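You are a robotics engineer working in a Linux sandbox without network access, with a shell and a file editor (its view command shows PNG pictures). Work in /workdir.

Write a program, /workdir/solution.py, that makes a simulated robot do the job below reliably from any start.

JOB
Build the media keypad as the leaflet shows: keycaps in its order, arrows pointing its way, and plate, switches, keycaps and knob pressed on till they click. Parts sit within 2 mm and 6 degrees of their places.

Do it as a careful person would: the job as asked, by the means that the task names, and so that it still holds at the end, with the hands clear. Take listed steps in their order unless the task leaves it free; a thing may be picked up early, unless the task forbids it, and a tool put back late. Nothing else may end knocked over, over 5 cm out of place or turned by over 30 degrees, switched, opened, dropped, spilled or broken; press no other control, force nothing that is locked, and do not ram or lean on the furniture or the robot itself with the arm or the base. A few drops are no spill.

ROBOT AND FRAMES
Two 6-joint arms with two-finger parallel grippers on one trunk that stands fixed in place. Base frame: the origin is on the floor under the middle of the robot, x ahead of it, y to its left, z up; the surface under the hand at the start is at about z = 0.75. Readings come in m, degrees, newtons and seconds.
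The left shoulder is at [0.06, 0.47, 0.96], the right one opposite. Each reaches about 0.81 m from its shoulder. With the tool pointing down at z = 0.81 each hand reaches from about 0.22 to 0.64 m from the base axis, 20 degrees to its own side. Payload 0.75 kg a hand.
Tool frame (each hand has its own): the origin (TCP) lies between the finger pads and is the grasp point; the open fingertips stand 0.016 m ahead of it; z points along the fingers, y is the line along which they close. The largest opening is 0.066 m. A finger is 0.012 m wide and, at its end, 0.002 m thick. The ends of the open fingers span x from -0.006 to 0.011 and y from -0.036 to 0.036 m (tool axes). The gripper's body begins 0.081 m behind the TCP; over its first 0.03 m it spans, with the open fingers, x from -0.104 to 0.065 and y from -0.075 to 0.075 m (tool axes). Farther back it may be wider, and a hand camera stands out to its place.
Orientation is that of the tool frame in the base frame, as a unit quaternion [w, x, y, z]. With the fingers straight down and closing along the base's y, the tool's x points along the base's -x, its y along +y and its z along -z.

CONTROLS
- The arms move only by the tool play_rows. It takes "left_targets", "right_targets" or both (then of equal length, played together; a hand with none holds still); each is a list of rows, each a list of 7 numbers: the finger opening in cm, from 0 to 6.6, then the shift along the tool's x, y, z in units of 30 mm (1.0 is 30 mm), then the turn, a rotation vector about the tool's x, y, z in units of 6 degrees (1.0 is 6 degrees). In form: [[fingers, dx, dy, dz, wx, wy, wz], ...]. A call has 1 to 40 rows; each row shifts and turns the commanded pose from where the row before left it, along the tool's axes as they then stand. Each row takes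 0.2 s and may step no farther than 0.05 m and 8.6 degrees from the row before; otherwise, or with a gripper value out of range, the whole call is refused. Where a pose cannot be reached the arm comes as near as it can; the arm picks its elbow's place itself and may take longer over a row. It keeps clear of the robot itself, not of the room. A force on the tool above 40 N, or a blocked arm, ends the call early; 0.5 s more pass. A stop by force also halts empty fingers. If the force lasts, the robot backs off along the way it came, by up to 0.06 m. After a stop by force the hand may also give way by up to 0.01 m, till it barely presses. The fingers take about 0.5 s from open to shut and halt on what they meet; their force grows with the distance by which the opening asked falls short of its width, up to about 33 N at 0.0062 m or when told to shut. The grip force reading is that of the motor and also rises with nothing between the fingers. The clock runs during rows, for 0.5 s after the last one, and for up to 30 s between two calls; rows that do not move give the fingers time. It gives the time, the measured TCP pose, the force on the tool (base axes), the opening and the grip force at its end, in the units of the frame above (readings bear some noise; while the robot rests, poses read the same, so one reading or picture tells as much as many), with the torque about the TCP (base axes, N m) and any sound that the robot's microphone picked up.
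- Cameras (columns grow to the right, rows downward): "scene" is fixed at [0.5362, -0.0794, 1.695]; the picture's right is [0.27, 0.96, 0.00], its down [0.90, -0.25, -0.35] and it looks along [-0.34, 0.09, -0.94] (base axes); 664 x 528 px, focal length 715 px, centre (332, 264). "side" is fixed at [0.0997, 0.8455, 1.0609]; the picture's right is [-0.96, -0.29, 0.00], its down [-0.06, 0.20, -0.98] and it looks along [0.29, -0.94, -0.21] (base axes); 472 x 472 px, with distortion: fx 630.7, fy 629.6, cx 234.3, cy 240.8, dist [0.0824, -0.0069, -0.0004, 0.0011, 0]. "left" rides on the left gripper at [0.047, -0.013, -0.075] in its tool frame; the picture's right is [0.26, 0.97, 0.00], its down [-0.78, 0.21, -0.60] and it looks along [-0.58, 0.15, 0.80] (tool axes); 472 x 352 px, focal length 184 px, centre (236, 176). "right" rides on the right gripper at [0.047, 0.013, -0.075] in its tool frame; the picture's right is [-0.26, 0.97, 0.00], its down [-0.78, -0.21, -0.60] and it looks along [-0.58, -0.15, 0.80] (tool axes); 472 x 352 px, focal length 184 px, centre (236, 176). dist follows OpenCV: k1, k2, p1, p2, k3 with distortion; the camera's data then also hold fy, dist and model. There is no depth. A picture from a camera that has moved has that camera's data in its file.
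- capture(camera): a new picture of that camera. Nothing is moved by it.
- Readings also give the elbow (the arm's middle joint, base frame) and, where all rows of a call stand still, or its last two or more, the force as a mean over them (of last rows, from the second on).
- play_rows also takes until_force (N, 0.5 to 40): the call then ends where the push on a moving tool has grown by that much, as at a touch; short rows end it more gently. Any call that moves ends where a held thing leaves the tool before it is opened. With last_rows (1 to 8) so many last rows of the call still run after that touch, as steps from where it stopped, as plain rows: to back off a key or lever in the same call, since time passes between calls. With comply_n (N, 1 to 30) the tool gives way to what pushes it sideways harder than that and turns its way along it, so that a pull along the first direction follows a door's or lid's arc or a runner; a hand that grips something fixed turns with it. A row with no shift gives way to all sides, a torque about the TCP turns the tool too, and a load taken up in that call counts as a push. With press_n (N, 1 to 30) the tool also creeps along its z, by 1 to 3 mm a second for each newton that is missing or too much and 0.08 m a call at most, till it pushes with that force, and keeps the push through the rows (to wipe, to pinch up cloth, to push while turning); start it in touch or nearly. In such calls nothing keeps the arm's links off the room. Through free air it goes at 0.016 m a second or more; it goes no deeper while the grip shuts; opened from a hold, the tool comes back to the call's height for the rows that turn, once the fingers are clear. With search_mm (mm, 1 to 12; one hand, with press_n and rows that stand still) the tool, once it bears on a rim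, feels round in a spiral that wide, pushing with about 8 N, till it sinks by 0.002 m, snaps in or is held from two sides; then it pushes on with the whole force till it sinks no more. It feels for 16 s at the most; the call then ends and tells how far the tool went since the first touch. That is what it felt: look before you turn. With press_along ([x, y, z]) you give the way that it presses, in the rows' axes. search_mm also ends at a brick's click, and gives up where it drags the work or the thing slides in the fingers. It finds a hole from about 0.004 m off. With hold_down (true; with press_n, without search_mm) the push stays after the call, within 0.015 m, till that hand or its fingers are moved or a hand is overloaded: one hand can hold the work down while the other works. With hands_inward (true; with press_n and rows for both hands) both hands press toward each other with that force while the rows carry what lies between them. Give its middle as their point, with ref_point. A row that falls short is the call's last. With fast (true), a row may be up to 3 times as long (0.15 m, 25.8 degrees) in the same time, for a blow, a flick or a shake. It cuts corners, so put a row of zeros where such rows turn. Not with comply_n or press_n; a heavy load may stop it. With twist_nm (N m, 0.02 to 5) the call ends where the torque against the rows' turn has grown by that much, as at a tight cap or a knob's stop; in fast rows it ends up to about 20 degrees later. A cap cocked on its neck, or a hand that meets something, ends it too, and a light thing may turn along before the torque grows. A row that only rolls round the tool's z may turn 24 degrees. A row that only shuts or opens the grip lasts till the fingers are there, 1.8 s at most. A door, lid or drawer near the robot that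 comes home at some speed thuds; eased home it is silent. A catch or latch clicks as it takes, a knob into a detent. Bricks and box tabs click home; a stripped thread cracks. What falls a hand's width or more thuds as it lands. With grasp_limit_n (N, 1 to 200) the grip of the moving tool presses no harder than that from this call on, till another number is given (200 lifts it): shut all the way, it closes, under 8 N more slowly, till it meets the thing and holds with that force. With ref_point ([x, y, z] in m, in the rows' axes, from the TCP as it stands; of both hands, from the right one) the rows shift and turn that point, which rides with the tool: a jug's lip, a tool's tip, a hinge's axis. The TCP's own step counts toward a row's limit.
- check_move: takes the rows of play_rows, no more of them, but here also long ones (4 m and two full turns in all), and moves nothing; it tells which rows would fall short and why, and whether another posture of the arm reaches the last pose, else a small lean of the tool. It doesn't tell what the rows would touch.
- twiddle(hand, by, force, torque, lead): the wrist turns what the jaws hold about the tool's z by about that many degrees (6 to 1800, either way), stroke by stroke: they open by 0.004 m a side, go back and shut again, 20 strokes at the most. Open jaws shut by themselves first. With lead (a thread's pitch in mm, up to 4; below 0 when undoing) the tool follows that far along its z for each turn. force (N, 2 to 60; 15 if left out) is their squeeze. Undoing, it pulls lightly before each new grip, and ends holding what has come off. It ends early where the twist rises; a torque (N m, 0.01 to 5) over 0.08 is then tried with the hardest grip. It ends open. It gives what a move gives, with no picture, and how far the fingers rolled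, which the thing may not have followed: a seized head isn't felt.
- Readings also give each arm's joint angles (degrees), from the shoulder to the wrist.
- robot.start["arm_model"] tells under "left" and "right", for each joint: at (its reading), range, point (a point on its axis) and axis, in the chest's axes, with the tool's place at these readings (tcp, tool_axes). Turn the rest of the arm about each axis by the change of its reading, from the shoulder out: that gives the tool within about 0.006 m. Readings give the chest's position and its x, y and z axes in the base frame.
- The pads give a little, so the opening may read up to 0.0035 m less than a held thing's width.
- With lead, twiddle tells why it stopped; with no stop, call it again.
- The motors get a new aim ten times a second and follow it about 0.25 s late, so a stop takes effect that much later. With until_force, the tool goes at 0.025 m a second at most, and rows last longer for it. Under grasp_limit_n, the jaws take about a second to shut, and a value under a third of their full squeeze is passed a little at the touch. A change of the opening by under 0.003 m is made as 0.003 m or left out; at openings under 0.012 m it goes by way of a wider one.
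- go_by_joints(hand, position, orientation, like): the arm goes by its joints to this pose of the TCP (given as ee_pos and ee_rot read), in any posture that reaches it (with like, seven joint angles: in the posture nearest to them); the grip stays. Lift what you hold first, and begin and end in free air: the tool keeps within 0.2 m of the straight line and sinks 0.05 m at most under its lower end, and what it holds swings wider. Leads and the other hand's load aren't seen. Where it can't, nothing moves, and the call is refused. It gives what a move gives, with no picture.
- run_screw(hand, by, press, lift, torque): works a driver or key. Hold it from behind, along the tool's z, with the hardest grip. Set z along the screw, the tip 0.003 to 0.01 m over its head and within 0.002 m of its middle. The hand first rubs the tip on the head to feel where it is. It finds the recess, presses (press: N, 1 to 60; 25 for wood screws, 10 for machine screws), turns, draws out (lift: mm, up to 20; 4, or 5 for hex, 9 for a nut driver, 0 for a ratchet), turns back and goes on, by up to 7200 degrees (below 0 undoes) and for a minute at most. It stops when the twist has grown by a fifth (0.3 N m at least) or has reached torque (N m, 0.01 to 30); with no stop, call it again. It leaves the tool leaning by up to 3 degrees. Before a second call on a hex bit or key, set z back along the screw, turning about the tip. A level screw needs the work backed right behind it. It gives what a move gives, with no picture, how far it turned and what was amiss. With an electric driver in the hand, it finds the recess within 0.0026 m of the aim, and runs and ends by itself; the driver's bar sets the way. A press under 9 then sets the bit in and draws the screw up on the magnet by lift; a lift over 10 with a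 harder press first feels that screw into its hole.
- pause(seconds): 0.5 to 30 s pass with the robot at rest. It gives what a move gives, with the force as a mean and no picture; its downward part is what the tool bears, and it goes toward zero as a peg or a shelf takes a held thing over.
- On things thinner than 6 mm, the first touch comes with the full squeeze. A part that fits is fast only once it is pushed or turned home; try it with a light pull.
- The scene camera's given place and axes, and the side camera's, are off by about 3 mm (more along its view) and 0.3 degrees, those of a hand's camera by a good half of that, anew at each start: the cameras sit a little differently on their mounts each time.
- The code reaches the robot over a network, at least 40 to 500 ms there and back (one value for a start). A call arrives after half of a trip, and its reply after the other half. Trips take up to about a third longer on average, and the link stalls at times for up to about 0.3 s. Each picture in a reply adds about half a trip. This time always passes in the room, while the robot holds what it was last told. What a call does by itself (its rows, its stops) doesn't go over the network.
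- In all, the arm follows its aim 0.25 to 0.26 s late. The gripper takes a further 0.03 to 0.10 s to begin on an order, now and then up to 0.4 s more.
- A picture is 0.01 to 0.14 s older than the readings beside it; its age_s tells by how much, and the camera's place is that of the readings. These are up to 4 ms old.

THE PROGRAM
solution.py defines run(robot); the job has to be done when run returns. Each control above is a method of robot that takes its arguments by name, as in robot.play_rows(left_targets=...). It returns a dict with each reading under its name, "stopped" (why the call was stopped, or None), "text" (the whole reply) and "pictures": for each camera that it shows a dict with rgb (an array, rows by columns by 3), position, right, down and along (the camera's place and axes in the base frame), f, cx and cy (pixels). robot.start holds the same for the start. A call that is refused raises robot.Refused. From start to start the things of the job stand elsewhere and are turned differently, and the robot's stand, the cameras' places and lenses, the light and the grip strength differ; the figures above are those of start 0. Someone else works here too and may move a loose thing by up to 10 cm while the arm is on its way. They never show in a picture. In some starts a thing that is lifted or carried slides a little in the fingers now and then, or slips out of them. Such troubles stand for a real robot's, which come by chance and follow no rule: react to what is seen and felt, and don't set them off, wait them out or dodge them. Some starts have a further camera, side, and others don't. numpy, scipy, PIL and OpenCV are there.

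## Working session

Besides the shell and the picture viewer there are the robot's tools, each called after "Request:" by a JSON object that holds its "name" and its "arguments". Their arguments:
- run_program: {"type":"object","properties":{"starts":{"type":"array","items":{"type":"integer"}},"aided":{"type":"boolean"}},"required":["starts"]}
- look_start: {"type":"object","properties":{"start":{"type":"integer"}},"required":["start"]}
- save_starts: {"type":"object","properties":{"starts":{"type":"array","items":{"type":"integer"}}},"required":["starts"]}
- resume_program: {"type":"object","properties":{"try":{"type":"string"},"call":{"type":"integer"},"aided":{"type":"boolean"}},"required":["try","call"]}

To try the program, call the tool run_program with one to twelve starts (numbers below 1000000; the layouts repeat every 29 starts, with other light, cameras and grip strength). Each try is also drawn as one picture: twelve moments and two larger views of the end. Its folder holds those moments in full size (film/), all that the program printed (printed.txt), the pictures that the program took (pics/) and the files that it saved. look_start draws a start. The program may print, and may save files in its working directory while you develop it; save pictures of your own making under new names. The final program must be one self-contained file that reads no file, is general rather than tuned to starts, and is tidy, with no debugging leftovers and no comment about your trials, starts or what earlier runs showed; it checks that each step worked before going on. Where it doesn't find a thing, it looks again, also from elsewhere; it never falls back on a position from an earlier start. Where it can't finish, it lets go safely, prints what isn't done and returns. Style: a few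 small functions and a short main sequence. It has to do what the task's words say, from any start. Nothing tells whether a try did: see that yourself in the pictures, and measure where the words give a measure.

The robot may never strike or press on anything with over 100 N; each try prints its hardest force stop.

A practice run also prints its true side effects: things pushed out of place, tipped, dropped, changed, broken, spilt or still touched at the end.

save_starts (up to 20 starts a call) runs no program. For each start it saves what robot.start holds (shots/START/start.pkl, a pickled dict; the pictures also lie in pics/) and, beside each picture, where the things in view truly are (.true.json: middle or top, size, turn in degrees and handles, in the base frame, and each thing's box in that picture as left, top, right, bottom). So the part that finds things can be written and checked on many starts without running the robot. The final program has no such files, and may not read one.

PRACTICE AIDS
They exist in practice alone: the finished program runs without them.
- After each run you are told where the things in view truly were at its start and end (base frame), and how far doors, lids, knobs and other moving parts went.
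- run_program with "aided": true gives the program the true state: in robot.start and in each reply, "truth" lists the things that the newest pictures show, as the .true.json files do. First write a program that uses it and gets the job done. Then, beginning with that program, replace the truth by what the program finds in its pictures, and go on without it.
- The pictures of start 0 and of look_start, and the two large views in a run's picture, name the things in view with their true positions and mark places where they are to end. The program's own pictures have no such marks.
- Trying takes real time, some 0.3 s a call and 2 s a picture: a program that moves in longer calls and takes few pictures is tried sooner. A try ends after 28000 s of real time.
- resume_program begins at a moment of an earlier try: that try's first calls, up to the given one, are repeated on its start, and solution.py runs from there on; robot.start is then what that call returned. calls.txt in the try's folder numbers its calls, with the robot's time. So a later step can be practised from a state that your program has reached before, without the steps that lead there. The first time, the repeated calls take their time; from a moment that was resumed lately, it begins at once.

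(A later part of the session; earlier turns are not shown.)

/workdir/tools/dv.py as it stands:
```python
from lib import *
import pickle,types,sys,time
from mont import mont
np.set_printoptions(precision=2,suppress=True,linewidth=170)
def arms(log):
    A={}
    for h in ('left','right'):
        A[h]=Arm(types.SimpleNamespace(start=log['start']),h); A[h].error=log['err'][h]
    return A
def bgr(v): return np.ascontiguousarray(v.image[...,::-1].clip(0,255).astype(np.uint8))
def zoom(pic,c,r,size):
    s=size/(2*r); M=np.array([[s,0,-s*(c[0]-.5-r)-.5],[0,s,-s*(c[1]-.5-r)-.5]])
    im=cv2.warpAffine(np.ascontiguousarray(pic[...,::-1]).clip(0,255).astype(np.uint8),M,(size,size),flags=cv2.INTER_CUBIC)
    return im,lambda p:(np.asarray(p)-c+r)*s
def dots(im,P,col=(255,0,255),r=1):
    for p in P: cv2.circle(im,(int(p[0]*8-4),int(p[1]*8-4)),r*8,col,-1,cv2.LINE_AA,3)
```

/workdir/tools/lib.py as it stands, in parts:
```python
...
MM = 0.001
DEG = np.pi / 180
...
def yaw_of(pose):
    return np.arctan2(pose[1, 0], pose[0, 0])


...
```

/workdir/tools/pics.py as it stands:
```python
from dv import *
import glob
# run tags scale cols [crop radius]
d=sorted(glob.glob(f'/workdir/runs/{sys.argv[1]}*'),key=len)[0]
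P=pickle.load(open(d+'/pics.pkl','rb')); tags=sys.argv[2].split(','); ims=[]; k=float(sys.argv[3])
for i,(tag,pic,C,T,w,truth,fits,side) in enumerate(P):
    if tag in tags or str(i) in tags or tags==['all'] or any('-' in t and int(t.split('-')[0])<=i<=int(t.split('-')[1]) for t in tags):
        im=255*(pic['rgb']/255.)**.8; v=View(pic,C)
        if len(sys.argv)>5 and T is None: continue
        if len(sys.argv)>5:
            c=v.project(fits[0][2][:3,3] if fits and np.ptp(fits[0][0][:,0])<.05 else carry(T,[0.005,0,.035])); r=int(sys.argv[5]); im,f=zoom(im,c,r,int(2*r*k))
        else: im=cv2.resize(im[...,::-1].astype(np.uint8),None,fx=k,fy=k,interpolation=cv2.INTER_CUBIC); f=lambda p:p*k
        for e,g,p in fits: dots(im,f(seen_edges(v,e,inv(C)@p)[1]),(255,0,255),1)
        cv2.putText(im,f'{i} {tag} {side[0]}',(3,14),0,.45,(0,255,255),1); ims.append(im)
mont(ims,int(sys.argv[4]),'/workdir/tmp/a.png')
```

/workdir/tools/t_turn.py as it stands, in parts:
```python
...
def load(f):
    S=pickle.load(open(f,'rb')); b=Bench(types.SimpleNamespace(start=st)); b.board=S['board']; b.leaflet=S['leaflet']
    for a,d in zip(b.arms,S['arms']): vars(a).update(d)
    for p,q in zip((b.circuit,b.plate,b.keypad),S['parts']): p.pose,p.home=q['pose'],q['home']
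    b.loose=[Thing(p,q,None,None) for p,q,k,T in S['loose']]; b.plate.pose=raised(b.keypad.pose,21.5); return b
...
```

```bash
cd /workdir; sed -n '/^def fit_small/,$p' src/l_build.py; grep "^ > \|^  > survey\|TROUBLE\|tip_off" runs/082_start451/out.txt | cut -c1-90 | tail -22; awk '/> inspect/{n++} END{print n}' runs/082_start451/out.txt; grep "^  < Thing\|^   < Thing" runs/082_start451/out.txt | sed -n '8,50p' | cut -c1-60 | paste - - 
```

```text
def fit_small(bench, kind, x):
    keypad, seat = bench.keypad, shift(np.array([x, 0, kind.seat]) * MM)
    draw_keypad_near(bench)
    try:
        if bench.wary:
            find(bench, kind, sum(KEY_X >= x) if kind is SWITCH else 1)
        bench.wary = False
        insert(bench, seat, fetch(bench, kind, seat))
    except Missing:
        if not put_right(bench, kind, seat):
            raise
    own = lifted(kind.edges, kind.seat, x)
    covered = (abs(keypad.edges[:, :2] / MM - [x, 0]) < kind.width / 2 + 0.5).all(1)
    keypad.edges = np.vstack([keypad.edges[~covered], own[own[:, 2] > (PLATE_SEAT + 5.1) * MM]])
    keypad.blocks.append((oblong(kind.width, x=x), kind.seat + kind.corners[:, 2].max() / MM))


# ---------------------------------------------------------------- the whole job

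def free_hands(bench):
    """Lifts both hands clear and puts down what they hold."""
    for arm in bench.arms:
        if arm.part and not arm.holds():
            arm.release()
        arm.slide(raised(arm.pose, 30))
        if isinstance(arm.part, Big):
            lay_down(bench, arm.part, arm.part.pose)
        elif arm.part:
            set_down(bench, arm)


def recover(bench):
    bench.wary = True
    free_hands(bench)
    for part in bench.big:
        if part.lost:
            find_big(bench, part)
    bench.survey()


def attempt(bench, step, arguments, tries=8):
    """Does the step; after any trouble it frees the hands, looks at everything anew and tries again."""
    for tried in range(1, tries + 1):
        try:
            if tried > 1 and step is not Bench.get_ready:
                recover(bench)
            return step(bench, *arguments)
        except Trouble:
            if tried == tries:
                raise


def run(robot):
    bench = Bench(robot)
    steps = [("finding the parts", Bench.get_ready), ("the circuit board", fit_circuit_board), ("the plate", fit_plate)]
    steps += [(f"switch {number}", fit_small, SWITCH, x) for number, x in enumerate(KEY_X, 1)]
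    steps += [(f"the {kind.name}", fit_small, kind, x) for kind, x in zip(KEYCAPS + [KNOB], [*KEY_X, KNOB_X])]
    for done, (_, step, *arguments) in enumerate(steps):
        try:
            attempt(bench, step, arguments)
        except Trouble as trouble:
            print(f"Stopped, as {trouble}. Not done:", ", ".join(name for name, *_ in steps[done:]))
            if not done:
                return
            with suppress(Trouble):
                free_hands(bench)
            break
    with suppress(Trouble):
        bench.park(*bench.arms)
 > get_ready #0 t0 
 > fit_circuit_board #50 t62 
 > fit_plate #76 t92 
 > fit_small #121 t143  switch -54.100
 > fit_small #168 t204  switch -35.050
 > fit_small #210 t260  switch -16.000
   TROUBLE the left arm was stopped: stopped in row 2 (left hand): the held thing left the
 > recover #249 t322 
  > survey #252 t327 
 > fit_small #259 t337  switch -16.000
  > survey #396 t563 
   > tip_off #1908 t2890  1.000
  TROUBLE a switch is missing
 > recover #1963 t2980 
  > survey #1965 t2983 
 > fit_small #1972 t2990  switch -16.000
  > survey #2112 t3214 
337
  < Thing(white keycap [425.  82. 766.] T0) True	  < Thing(switch [ 315. -106.  768.] T0) True
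  < Thing(switch [344.  -2. 768.] T0) True	  < Thing(red keycap [378. -30. 766.] T0) True
  < Thing(blue keycap [331. -55. 766.] T0) True	  < Thing(green keycap [235. -34. 766.] T0) True
  < Thing(None [200. -47. 756.]) False	  < Thing(None [197. -62. 756.]) False
  < Thing(None [200. -17. 756.]) False	  < Thing(None [197. -43. 756.]) False
  < Thing(None [197. -57. 756.]) False	  < Thing(None [197. -72. 756.]) False
  < Thing(None [197. -86. 756.]) False	  < Thing(None [199.  -7. 756.]) False
  < Thing(None [200.  17. 756.]) False	  < Thing(None [197. -12. 756.]) False
  < Thing(None [197.   5. 756.]) False	  < Thing(None [197. -21. 756.]) False
  < Thing(None [200.   1. 756.]) False	  < Thing(None [197. -23. 756.]) False
  < Thing(white keycap [425.  82. 766.] T0) True	  < Thing(None [ 197. -152.  756.]) False
  < Thing(None [ 195. -132.  756.]) False	  < Thing(None [ 197. -112.  756.]) False
  < Thing(None [197. -89. 756.]) False	  < Thing(None [ 195. -164.  756.]) False
  < Thing(None [ 197. -132.  756.]) False	  < Thing(white keycap [196. -91. 759.] T100) True
  < Thing(white keycap [196. -76. 758.] T100) True	  < Thing(None [ 195. -164.  756.]) False
  < Thing(None [ 195. -146.  756.]) False	  < Thing(None [ 195. -174.  756.]) False
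  < Thing(None [ 197. -125.  756.]) False	  < Thing(None [ 197. -112.  756.]) False
  < Thing(None [201. -34. 756.]) False	  < Thing(switch [ 315. -106.  768.] T0) True
  < Thing(None [200. -14. 756.]) False	  < Thing(None [199. -28. 756.]) False
  < Thing(None [200.   0. 756.]) False	  < Thing(switch [344.  -3. 768.] T0) True
  < Thing(None [199. -55. 756.]) False	  < Thing(None [ 199. -146.  756.]) False
  < Thing(None [ 197. -122.  756.]) False	
```

```bash
cd /workdir/tools; python3 pics.py 082_start451 0,27,28,30 1.3 2; grep -m3 "< survey" ../runs/082_start451/out.txt | cut -c1-420; for d in ../runs/08[12]*; do echo -n "$(basename $d | cut -c10-):$(grep -c '< Thing(None.*False' $d/out.txt) "; done
```

```text
  < survey 
  < survey 
    < survey 
430:0 431:0 432:0 433:0 434:0 435:0 436:0 437:0 438:1 439:0 440:0 441:0 442:0 443:0 444:1 445:0 446:0 447:1 448:0 449:0 450:0 451:305 452:0 453:1 
```

View /workdir/tmp/a.png

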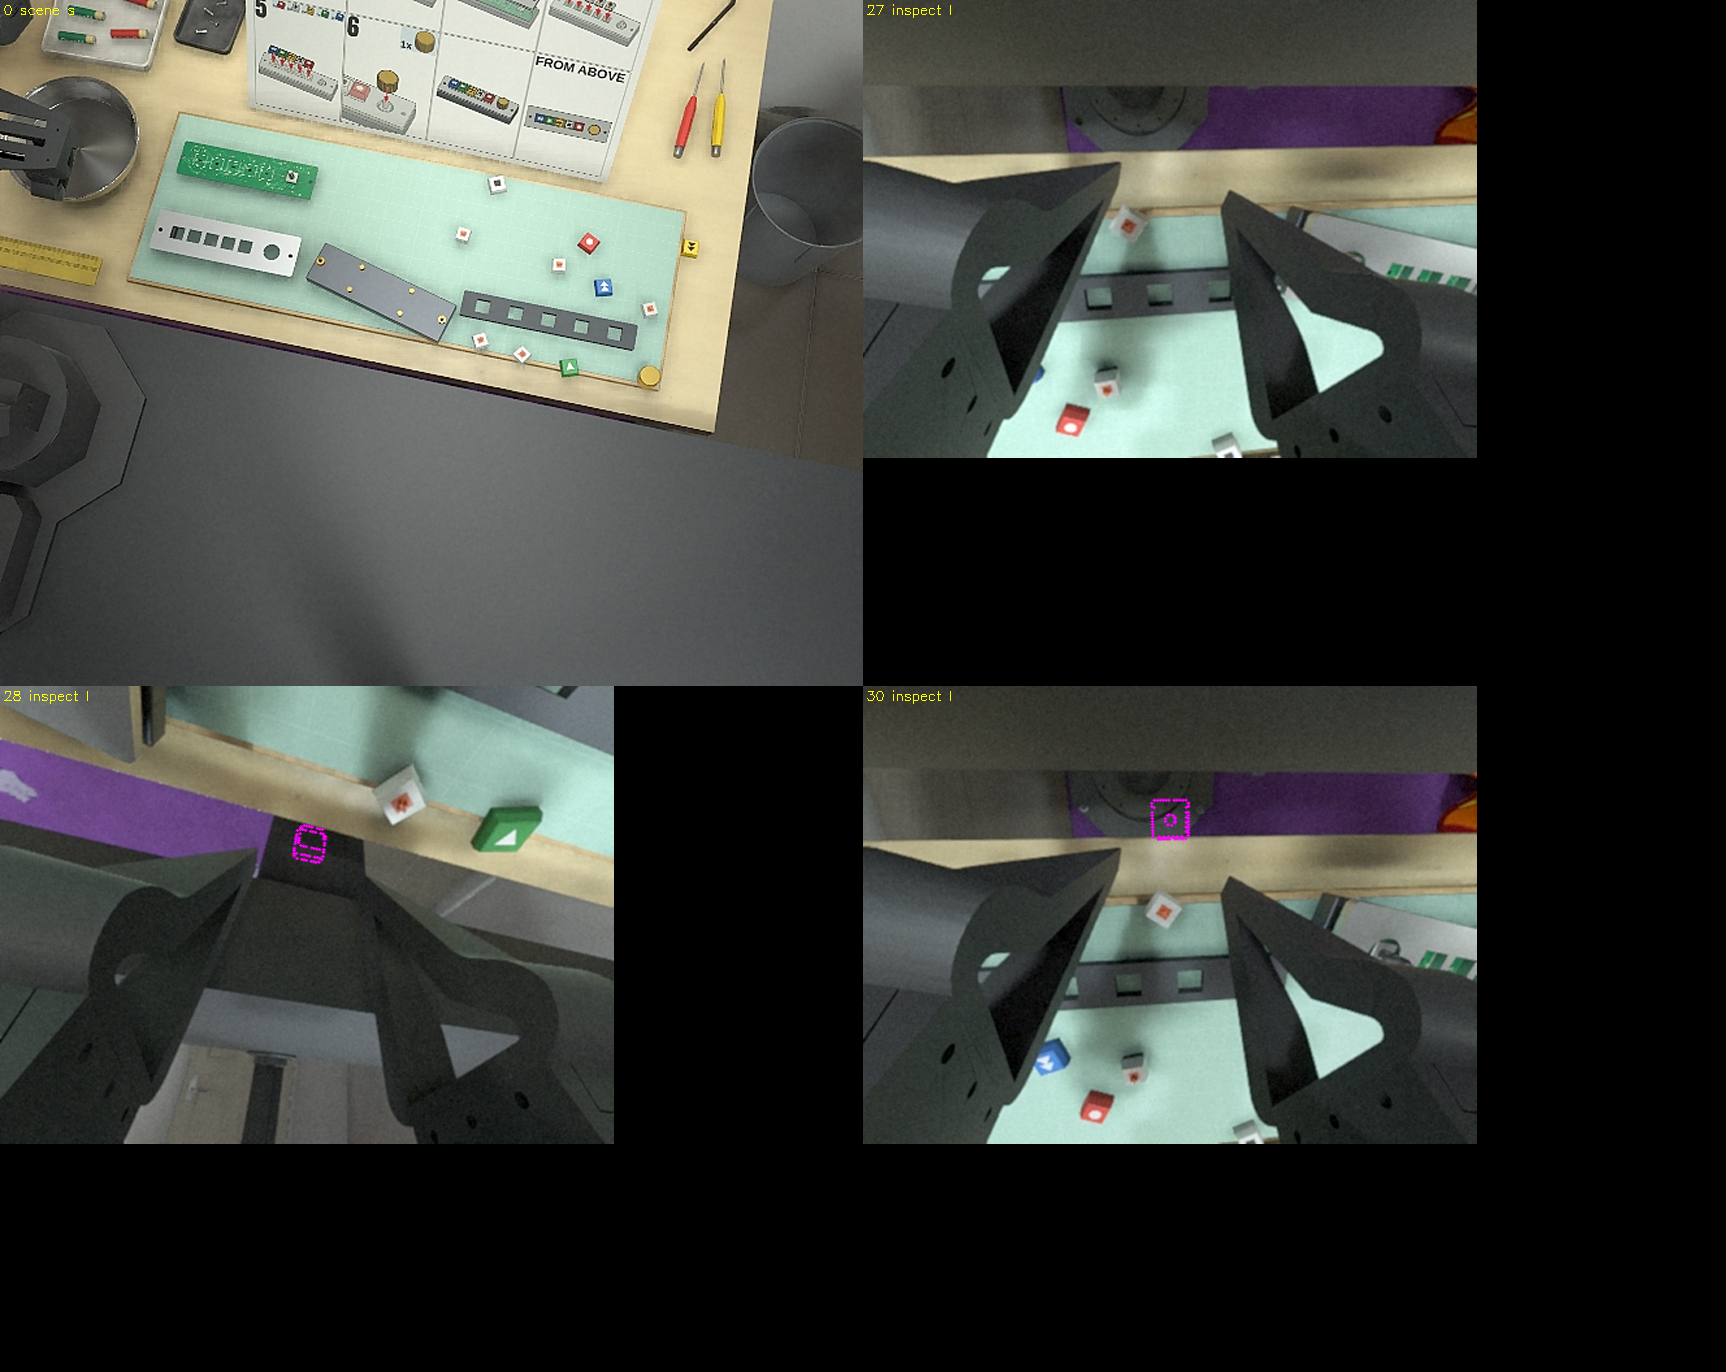

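```bash
cd /workdir/tools; grep -n "def find_leaflet" -A22 ../src/*.py | cut -d- -f3- ; grep -n "def find_board" -A24 ../src/f_bench.py | cut -d- -f2-; cat > t_leaf.py <<'EOF'
from dv import *
import glob,os
for d in sorted(glob.glob('/workdir/runs/0[678]*')):
    c=sorted(glob.glob(d+'/ck*.pkl'))
    if not c or not os.path.exists(d+'/pics.pkl'): continue
    S=pickle.load(open(c[0],'rb')); L=S['leaflet']; s=int(d.split('start')[1])
    e=(L[:2,3]/MM-[17.5,10]+25)%50-25
    if abs(e[0])>4 or abs(e[1])>8 or s==451 or abs(yaw_of(L)/DEG+90)>1.5: print(d[14:],s%29,(L[:3,3]/MM).round(),round(yaw_of(L)/DEG,1),e.round())
EOF
python3 t_leaf.py | head -40
```

```text
../src/f_bench.py:26:def find_leaflet(view, board):
    """The pose of the middle of the leaflet's foot, at the height of the mat."""
    x, y = np.array([(x, 0) for x in range(-200, 201, 5)] + [(x, y) for x in (-210, 210) for y in range(5, 60, 3)]).T
    border = np.c_[x, y * np.sin(LEAFLET_LEAN), y * np.cos(LEAFLET_LEAN) - 11] * MM
    inward = np.where((y > 0)[:, None], -np.sign(x)[:, None] * X, Y) * 2 * MM
    dx, dy, yaw = np.mgrid[-24:25:3, -12:13, -4:4.1:0.5].reshape(3, -1)
    poses = board @ shift(np.c_[dx, dy + 132, 0 * dx] * MM) @ about(Z, yaw * DEG)
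    bluish = np.log((view.image[..., 2] + 5) / (view.image[..., 0] + 5))
    step = sample(bluish, view.project(carry(poses, border + inward))) - sample(bluish, view.project(carry(poses, border - inward)))
    return poses[np.argmax(step.clip(-0.3, 0.3).sum(1) - np.hypot(dx, 3 * dy) / 30)]


def spot_long_part(view, paint, board, edges, height, roll):
    """Poses at which the picture shows something like these edges beside this paint, this high over the mat and so far rolled."""
    level = np.median(edges[:, 2])
    frame, pixel, flat_edges = raised(board, height) @ shift(level * Z), 1.5 * MM, edges[abs(edges[:, 2] - level) < 6 * MM]
    (paint, grid), *tops = [top_view(view, image, frame, (0.39, 0.17), pixel) for image in (paint, *np.moveaxis(view.image, -1, 0))]
    slopes = np.array([np.gradient(np.log(top + 20)) for top, _ in tops])
    lines = ((slopes[:, 1] + 1j * slopes[:, 0]) ** 2).sum(0)
    lines *= np.minimum(0.3 + 2 * cv2.blur(paint, (7, 7)), 1) / (abs(lines) + 0.03)
    lines = [cv2.GaussianBlur(half.copy(), (0, 0), 0.7) for half in (lines.real, lines.imag)]
    sight = (inv(frame) @ view.pose)[:3, 2]
    flatten = np.array([1, 1j, -(sight[0] + 1j * sight[1]) / min(sight[2], -0.5)])
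10:def find_board(view):
    """The pose of the project board: its x runs to the robot's right, its y away from the robot."""
    found, (red, green, _) = [], np.moveaxis(view.image, -1, 0)
    for yaw in np.arange(-110, -69, 2) * DEG:
        frame = flat(0.4, 0.1, MAT_Z, yaw)
        mint, grid = top_view(view, np.clip((green - red) / (green + 40), -0.2, 0.2), frame, (0.65, 0.4), 3 * MM)
        pattern = np.pad(np.pad(np.zeros((55, 182), np.float32), 6, constant_values=1), 6, constant_values=-0.9)
        _, best, _, (column, row) = cv2.minMaxLoc(cv2.filter2D(mint, -1, pattern, borderType=cv2.BORDER_CONSTANT))
        found.append((best, frame @ shift([*grid[row, column], 0])))
    guess = max(found, key=lambda item: item[0])[1]
    place = lambda x: [inv(view.pose) @ guess @ flat(x[0], x[1], 0, x[2])]
    x, _ = align([(view, MAT_EDGES)], place, [0.01, 0.01, 2 * DEG], (6, 4, 2))
    x, quality = align([(view, MAT_EDGES), (view, RACK_EDGES)], lambda x: place(x) * 2, [0.01, 0.01, 2 * DEG], (2, 1.5), x)
    return guess @ flat(x[0], x[1], 0, x[2]), quality


def find_leaflet(view, board):
    """The pose of the middle of the leaflet's foot, at the height of the mat."""
    x, y = np.array([(x, 0) for x in range(-200, 201, 5)] + [(x, y) for x in (-210, 210) for y in range(5, 60, 3)]).T
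    border = np.c_[x, y * np.sin(LEAFLET_LEAN), y * np.cos(LEAFLET_LEAN) - 11] * MM
    inward = np.where((y > 0)[:, None], -np.sign(x)[:, None] * X, Y) * 2 * MM
    dx, dy, yaw = np.mgrid[-24:25:3, -12:13, -4:4.1:0.5].reshape(3, -1)
    poses = board @ shift(np.c_[dx, dy + 132, 0 * dx] * MM) @ about(Z, yaw * DEG)
    bluish = np.log((view.image[..., 2] + 5) / (view.image[..., 0] + 5))
    step = sample(bluish, view.project(carry(poses, border + inward))) - sample(bluish, view.project(carry(poses, border - inward)))
060_start301 11 [472. 108. 761.] -89.8 [ 4. -2.]
060_start303 13 [526.  58. 761.] -89.8 [ 9. -2.]
060_start308 18 [481. 156. 761.] -89.7 [13. -4.]
060_start312 22 [522. 110. 761.] -90.0 [4. 0.]
060_start314 24 [581.  69. 761.] -90.0 [14.  9.]
060_start318 28 [525. 205. 761.] -90.0 [ 8. -5.]
062_start299 9 [474.  64. 761.] -90.2 [7. 4.]
062_start306 16 [461. 166. 761.] -91.6 [-7.  6.]
062_start309 19 [522. 160. 761.] -90.2 [ 5. -0.]
062_start327 8 [472. 161. 761.] -90.4 [5. 1.]
063_start227 24 [574.  64. 761.] -90.2 [6. 4.]
063_start24 24 [572.  62. 761.] -90.1 [5. 2.]
063_start331 12 [526. 111. 761.] -89.8 [9. 1.]
063_start336 17 [522.  57. 761.] -90.4 [ 5. -3.]
063_start338 19 [528. 161. 761.] -89.5 [10.  1.]
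063_start59 1 [475.  57. 761.] -89.6 [ 8. -3.]
066_start227 24 [574.  64. 761.] -90.2 [6. 4.]
066_start403 26 [625. 219. 761.] -89.8 [7. 9.]
066_start405 28 [525. 207. 761.] -89.8 [ 7. -3.]
066_start407 1 [473.  60. 761.] -90.1 [6. 0.]
066_start409 3 [474. 217. 761.] -90.0 [6. 7.]
066_start410 4 [527.  61. 761.] -90.1 [9. 1.]
066_start59 1 [475.  57. 761.] -89.6 [ 8. -3.]
067_start340 21 [573.  11. 761.] -90.0 [6. 1.]
067_start341 22 [520. 119. 761.] -89.9 [2. 9.]
067_start342 23 [478.  60. 761.] -90.0 [10.  0.]
067_start343 24 [573.  55. 761.] -90.2 [ 6. -5.]
067_start344 25 [469.  69. 761.] -91.7 [2. 9.]
067_start348 0 [477.  61. 761.] -90.0 [10.  1.]
067_start350 2 [524. 162. 761.] -90.1 [6. 2.]
067_start351 3 [476. 213. 761.] -90.1 [9. 3.]
068_start352 4 [527.  56. 761.] -89.9 [10. -4.]
068_start353 5 [623. 110. 761.] -90.1 [ 6. -0.]
068_start354 6 [485.  54. 761.] -90.0 [18. -6.]
068_start357 9 [475.  65. 761.] -89.5 [7. 5.]
068_start358 10 [476. 206. 761.] -90.2 [ 8. -4.]
068_start359 11 [474. 112. 761.] -90.1 [6. 2.]
068_start361 13 [522.  67. 761.] -90.0 [4. 7.]
068_start362 14 [477. 202. 761.] -90.1 [ 9. -8.]
068_start363 15 [523. 211. 761.] -90.0 [5. 1.]
```

```bash
cd /workdir; ls; ls tools src exp; wc -l src/*
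```

```text
bak
exp
pics
runs
shots
solution.py
src
start0
tmp
tools
exp:
c1.py
common.py
drop.py
e1.py
e10.py
e11.py
e12.py
e13.py
e14.py
e15.py
e16.py
e17.py
e18.py
e19.py
e2.py
e20.py
e21.py
e22.py
e23.py
e24.py
e25.py
e26.py
e27.py
e28.py
e29.py
e3.py
e30.py
e31.py
e32.py
e4.py
e5.py
e6.py
e7.py
e8.py
e9.py
trace.py

src:
a_base.py
b_shapes.py
c_view.py
d_arm.py
e_room.py
f_bench.py
g_cal.py
h_parts.py
i_bench.py
j_plan.py
k_handle.py
l_build.py

tools:
__pycache__
build.py
cam.py
crop.py
dev1.py
dev2.py
dev3.py
ds.py
dv.py
ed.py
edge.py
ins.py
kin.py
last.sh
lib.py
lib_old.py
mk_insp.py
mk_insp_b.py
mont.py
pics.py
sc.py
scenes.py
t_acc.py
t_alias.py
t_awk.py
t_bias.py
t_big.py
t_body.py
t_cal.py
t_cap.py
t_ck.py
t_click.py
t_click2.py
t_close.py
t_col.py
t_contact.py
t_drop.py
t_edge.py
t_edge2.py
t_edge3.py
t_edge4.py
t_fail.py
t_false.py
t_fb.py
t_fb10.py
t_fb2.py
t_fb3.py
t_fb4.py
t_fb5.py
t_fb6.py
t_fb7.py
t_fb8.py
t_fb9.py
t_fing.py
t_geo.py
t_geo2.py
t_grasp.py
t_grav.py
t_held.py
t_hold.py
t_ins.py
t_ins2.py
t_ins3.py
t_insp.py
t_insp2.py
t_insp2b.py
t_insp3.py
t_insp4.py
t_insp_b.py
t_jumps.py
t_land.py
t_lat.py
t_leaf.py
t_loc.py
t_low.py
t_miss.py
t_mv.py
t_mv2.py
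t_mv3.py
t_mv4.py
t_mv5.py
t_nat.py
t_noclick.py
t_noise.py
t_one.py
t_others.py
t_over.py
t_over2.py
t_park.py
t_pcb.py
t_pcb2.py
t_pcb3.py
t_pcb4.py
t_ph.py
t_plan.py
t_push.py
t_rank.py
t_rec.py
t_res.py
t_route.py
t_route2.py
t_seq.py
t_set.py
t_set2.py
t_sh.py
t_slip.py
t_slip2.py
t_slip3.py
t_slip4.py
t_spot.py
t_spot3.py
t_st.py
t_st2.py
t_stand.py
t_sur.py
t_sur2.py
t_sym.py
t_tab.py
t_tau.py
t_track.py
t_try.py
t_try2.py
t_turn.py
t_widths.py
t_widths2.py
t_x.py
t_yaw.py
t_zoom.py
truth.py
  130 src/a_base.py
  173 src/b_shapes.py
  136 src/c_view.py
  188 src/d_arm.py
   73 src/e_room.py
   84 src/f_bench.py
   34 src/g_cal.py
  152 src/h_parts.py
  188 src/i_bench.py
  132 src/j_plan.py
  165 src/k_handle.py
  389 src/l_build.py
 1844 total
```

```bash
cd /workdir; cat src/i_bench.py
```

```text
# ---------------------------------------------------------------- what lies where

@dataclass(eq=False)
class Big:
    """One of the long parts. Its frame lies in the middle of its underside."""
    name: str
    edges: np.ndarray
    blocks: list            # outlines and their heights
    width: float
    hold: float             # the height of the fingertips on it
    height: float           # at which it lies over the mat at first
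    handle: tuple = None    # x, width and hold of a bit by which it can be lifted from above, however it lies
    pose: np.ndarray = None
    home: np.ndarray = None
    lost: bool = False      # whether it may no longer lie at its pose

    @property
    def corners(self):
        return at_height(along_outline(oblong(160, self.width), 8), 0)

    def paint_in(self, view, board):
        """How likely each pixel shows the part's colour."""
        find_paints(view, board)
        green = view.shares[..., PAINTS.index("green")]
        rack = view.covered_by(carry(board, at_height(RACK, 6.2)))
        return green if self.edges is CIRCUIT_EDGES else (view.cover - green) * (1 - rack)

    def painted(self, view, paint, pose):
        inside = at_height(along_outline(oblong(150, 36), 5), np.median(self.edges[:, 2]) / MM)
        return sample(paint, view.project(carry(pose, inside))).mean()

    def on_stands(self):
        return (self.home is not None and gap(self.pose[:3, 3], self.home[:3, 3]) < 20 * MM
                and abs(carry(inv(self.home) @ self.pose, self.corners)[:, 2]).max() < 4 * MM)

    def lies_at(self, places):
        ends = at_height(oblong(146, 24), 0)
        return np.linalg.norm(carry(places, ends) - carry(self.pose, ends), axis=-1).max(-1).min() < 3.7 * MM


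@dataclass(eq=False)
class Thing:
    """A loose small part; its kind and pose are known once it has been looked at closely."""
    point: np.ndarray
    paints: np.ndarray
    kind: Kind = None
    pose: np.ndarray = None

    def block(self):
        if self.pose is None:
            return shift(self.point), disc(21), 9
        corners = carry(self.pose, self.kind.corners) / MM
        return np.eye(4), cv2.convexHull(corners[:, :2].astype(np.float32))[:, 0], corners[:, 2].max()


class Bench:
    """The robot's two arms, and what it knows of the things before it."""

    def __init__(self, robot):
        self.robot = robot
        self.arms = self.left, self.right = Arm(robot, "left"), Arm(robot, "right")
        self.plate = Big("plate", PLATE_EDGES, [(oblong(160, 46), 5)], 46, 0.3, 8, (69.7, 20.3, 1))
        self.circuit = Big("circuit board", CIRCUIT_EDGES, [(oblong(154, 40), 1.6), (disc(16, KNOB_X), 20)], 40, -3.5, 8,
                           (KNOB_X, 12, 2.6))
        self.keypad = Big("case", CASE_EDGES, [(oblong(160, 46), 14), (oblong(66, 34), 19), (oblong(150, 4), 25)], 46, 4, 0)
        self.big, self.loose, self.first_view = [self.plate, self.circuit, self.keypad], [], None
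        self.wary, self.tips = False, 0     # whether a part may have fallen on the keypad, and how often that was tilted

    def relief(self, without=None, fixed_only=False):
        blocks = [(self.board, oblong(590, 210), 0), (self.board, RACK, 6.2),
                  (np.eye(4), oblong(354, 2000), 850),                          # the robot's stand
                  (self.leaflet, oblong(1200, 300, 0, 178), 25),                # tools beside the leaflet
                  (self.leaflet, oblong(320, 300, -460, -60), 40)]              # the dish
        blocks += [(self.board, stand, 8) for stand in STANDS]
        blocks += [(part.pose, *block) for part in self.big if part is not without for block in part.blocks]
        blocks += [thing.block() for thing in self.loose if thing is not without and not fixed_only]
        return Relief(self.board, self.leaflet, blocks)

    def over_rack(self, point):
        return bool((abs(carry(inv(self.board), point)[:2] / MM - RACK.mean(0)) < np.ptp(RACK, axis=0) / 2 + 3).all())

    def sort_out(self, view):
        """Keeps the paints over the bare mat or table, bright ones over the dark rack, and those that stand out from the floor."""
        pixels = np.stack(np.meshgrid(*[np.arange(size) + 0.5 for size in view.open.shape[::-1]]), -1)
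        x, y, _ = np.moveaxis(carry(inv(self.leaflet), view.hits(pixels, TABLE_Z)) / MM, -1, 0)
        fixed, behind = self.relief(fixed_only=True), np.zeros(x.shape)
        for level in MAT_Z + np.array([2, 6, 12, 18, 24, 31, 38]) * MM:
            points = view.hits(pixels, level)
            top = fixed.tops(points, [2])[0]
            behind = np.maximum(behind, (top - MAT_Z) * (top > level) * (points[..., 0] > 0.185))
        low = (x > -295) & (x < 385) & (y > -300) & (y < np.where(abs(x) < 216, -1, 25)) & (behind < 7 * MM)
        bare, past_edge = low & (behind == 0), np.maximum(x - 358, -267 - y)
        find_paints(view, self.board)
        floor = ((past_edge > 0) * view.open)[..., None]
        usual = cv2.blur(view.shares * floor, (61, 61)) / (cv2.blur(floor, (61, 61))[..., None] + 1e-6)
        view.shares = np.maximum(view.shares - floor * usual, 0)
        view.shares[..., :-1] *= low[..., None]
        view.shares[~bare, -3:-1] = view.shares[~bare, -3:-1] ** 3 * [1, 0]
        cover = np.where(bare & (past_edge < 0), view.cover, view.shares[..., :-1].sum(2) * (past_edge < 4))
        view.cover = np.clip(2.5 * cover - 1.25, 0, 1)
        return view

    def note_loose(self, view, near=None, steepest=42 * DEG):
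        """Brings the list of loose parts up to date with this view. Around `near` it adds none that may be mere glare."""
        steep = lambda point: unit(view.pose[:3, 3] - point)[2] > np.cos(steepest)
        patch = np.mgrid[-4:5:2, -4:5:2, 0:1].reshape(3, -1).T * MM
        self.sort_out(view)
        self.loose = [thing for thing in self.loose
                      if not (steep(thing.point) and paints_at(view, thing.point + patch)[-1] > 0.9)]
        frame = self.board @ shift([20 * MM, 0, 5 * MM])
        cover, grid = top_view(view, view.cover, frame, (0.36, 0.17), 1.5 * MM)
        cover = cv2.GaussianBlur(cover, (0, 0), 3)
        cover -= np.maximum(*[cv2.morphologyEx(cover, cv2.MORPH_OPEN, np.ones(line)) for line in ((1, 41), (41, 1))])
        for peak in sorted(peaks(cover, 4, 0.23), key=lambda peak: -cover[peak]):
            point = carry(frame, [*grid[peak], 0])
            paints = paints_at(view, point + patch)
            point = view.hits(view.project(point), floor_under(self.board, point) + 6 * MM)
            wanted = near is None or gap(point, near) < 50 * MM and paints[PAINTS.index("white")] < 0.8 * paints[:-1].sum()
            if wanted and steep(point) and all(gap(point, thing.point) > 13 * MM for thing in self.loose):
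                self.loose.append(Thing(point, paints))
        return view

    def spot_big(self, view, part):
        """The two likeliest poses of a long part in a picture from afar; a lost one may lean."""
        paint = part.paint_in(view, self.board)
        if part.lost and view.changed is not None:
            paint = np.maximum(view.changed * (paint + 1), 2 * paint * view.covered_by(carry(part.pose, part.corners)))
        homes = [other.home for other in self.big if other is not part and other.pose is not None and not other.lost and other.on_stands()]

        def worth(fit):
            pose, quality = fit
            own = part.home is not None and gap(pose[:3, 3], part.home[:3, 3]) < 12 * MM
            taken = any(gap(pose[:3, 3], home[:3, 3]) < 40 * MM for home in homes)
            edge_on = pose[:3, 2] @ unit(view.pose[:3, 3] - pose[:3, 3]) < 0.2
            odd = np.clip((off_board(self.board, pose[:3, 3]) + 15) / 100, 0, 0.3) + 0.09 * tilt_of(pose) + edge_on
            return quality + 0.3 * part.painted(view, paint, pose) + 0.15 * own - 0.3 * taken - odd

        rolls, give = ((-45, -22, 0, 22, 45), 5) if part.lost else ((0,), 0.1)
        guesses = [guess for roll in rolls for guess in spot_long_part(view, paint, self.board, part.edges, part.height, roll * DEG)]
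        fits = [refine([view], part.edges, guess, (2, 2, 0.1, give, give, 1.5), (3, 2, 1.5)) for guess in guesses]
        best, *others = [pose for pose, _ in sorted(fits, key=worth, reverse=True)]
        return best, max(others, key=lambda pose: gap(pose[:3, 3], best[:3, 3]) > 15 * MM or abs(pose[:3, 0] @ best[:3, 0]) < 0.95)

    def scene(self):
        view = View(self.robot.capture(camera="scene")["pictures"]["scene"])
        self.first_view = self.first_view or view
        change = np.log((view.image + 20) / (self.first_view.image + 20))
        view.changed = np.clip(np.linalg.norm(change - np.median(change, (0, 1)), axis=2) / 0.15 - 0.5, 0, 1)
        return view

    def park(self, *arms):
        for arm in arms:
            drawn_in, parked = parking(arm)
            if not np.allclose(arm.joints, parked, atol=4 * DEG):
                travel(arm, arm.true_pose(drawn_in), self.relief())
                arm.swing(parked)

    def use(self, arm):
        """Takes the other arm out of this one's way, and this one back from its side."""
        self.park(self.left if arm is self.right else self.right)
        drawn_in, parked = parking(arm)
        if np.allclose(arm.joints, parked, atol=4 * DEG):
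            arm.swing(drawn_in)
        return arm

    def survey(self):
        self.park(*self.arms)
        self.loose = []
        return self.note_loose(self.scene(), steepest=70 * DEG)

    def get_ready(self):
        """Finds the board and the things on it, and calibrates both arms against them."""
        for arm in self.arms:
            for joints in parking(arm):
                arm.swing(joints)
        view = self.scene()
        self.board, quality = find_board(view)
        if quality < 0.25:
            raise Trouble("the project board is not to be seen")
        self.leaflet = find_leaflet(view, self.board)
        self.plate.home, self.circuit.home = self.board @ shift(np.array([[-195, -45, 8], [-195, 45, 8]]) * MM)
        for part in self.big:
            part.pose, _ = self.spot_big(view, part)
        self.note_loose(view, steepest=70 * DEG)
        for arm in (self.right, self.left):
            calibrate(self.use(arm), self.board, [(part.edges, part.pose) for part in self.big])
```

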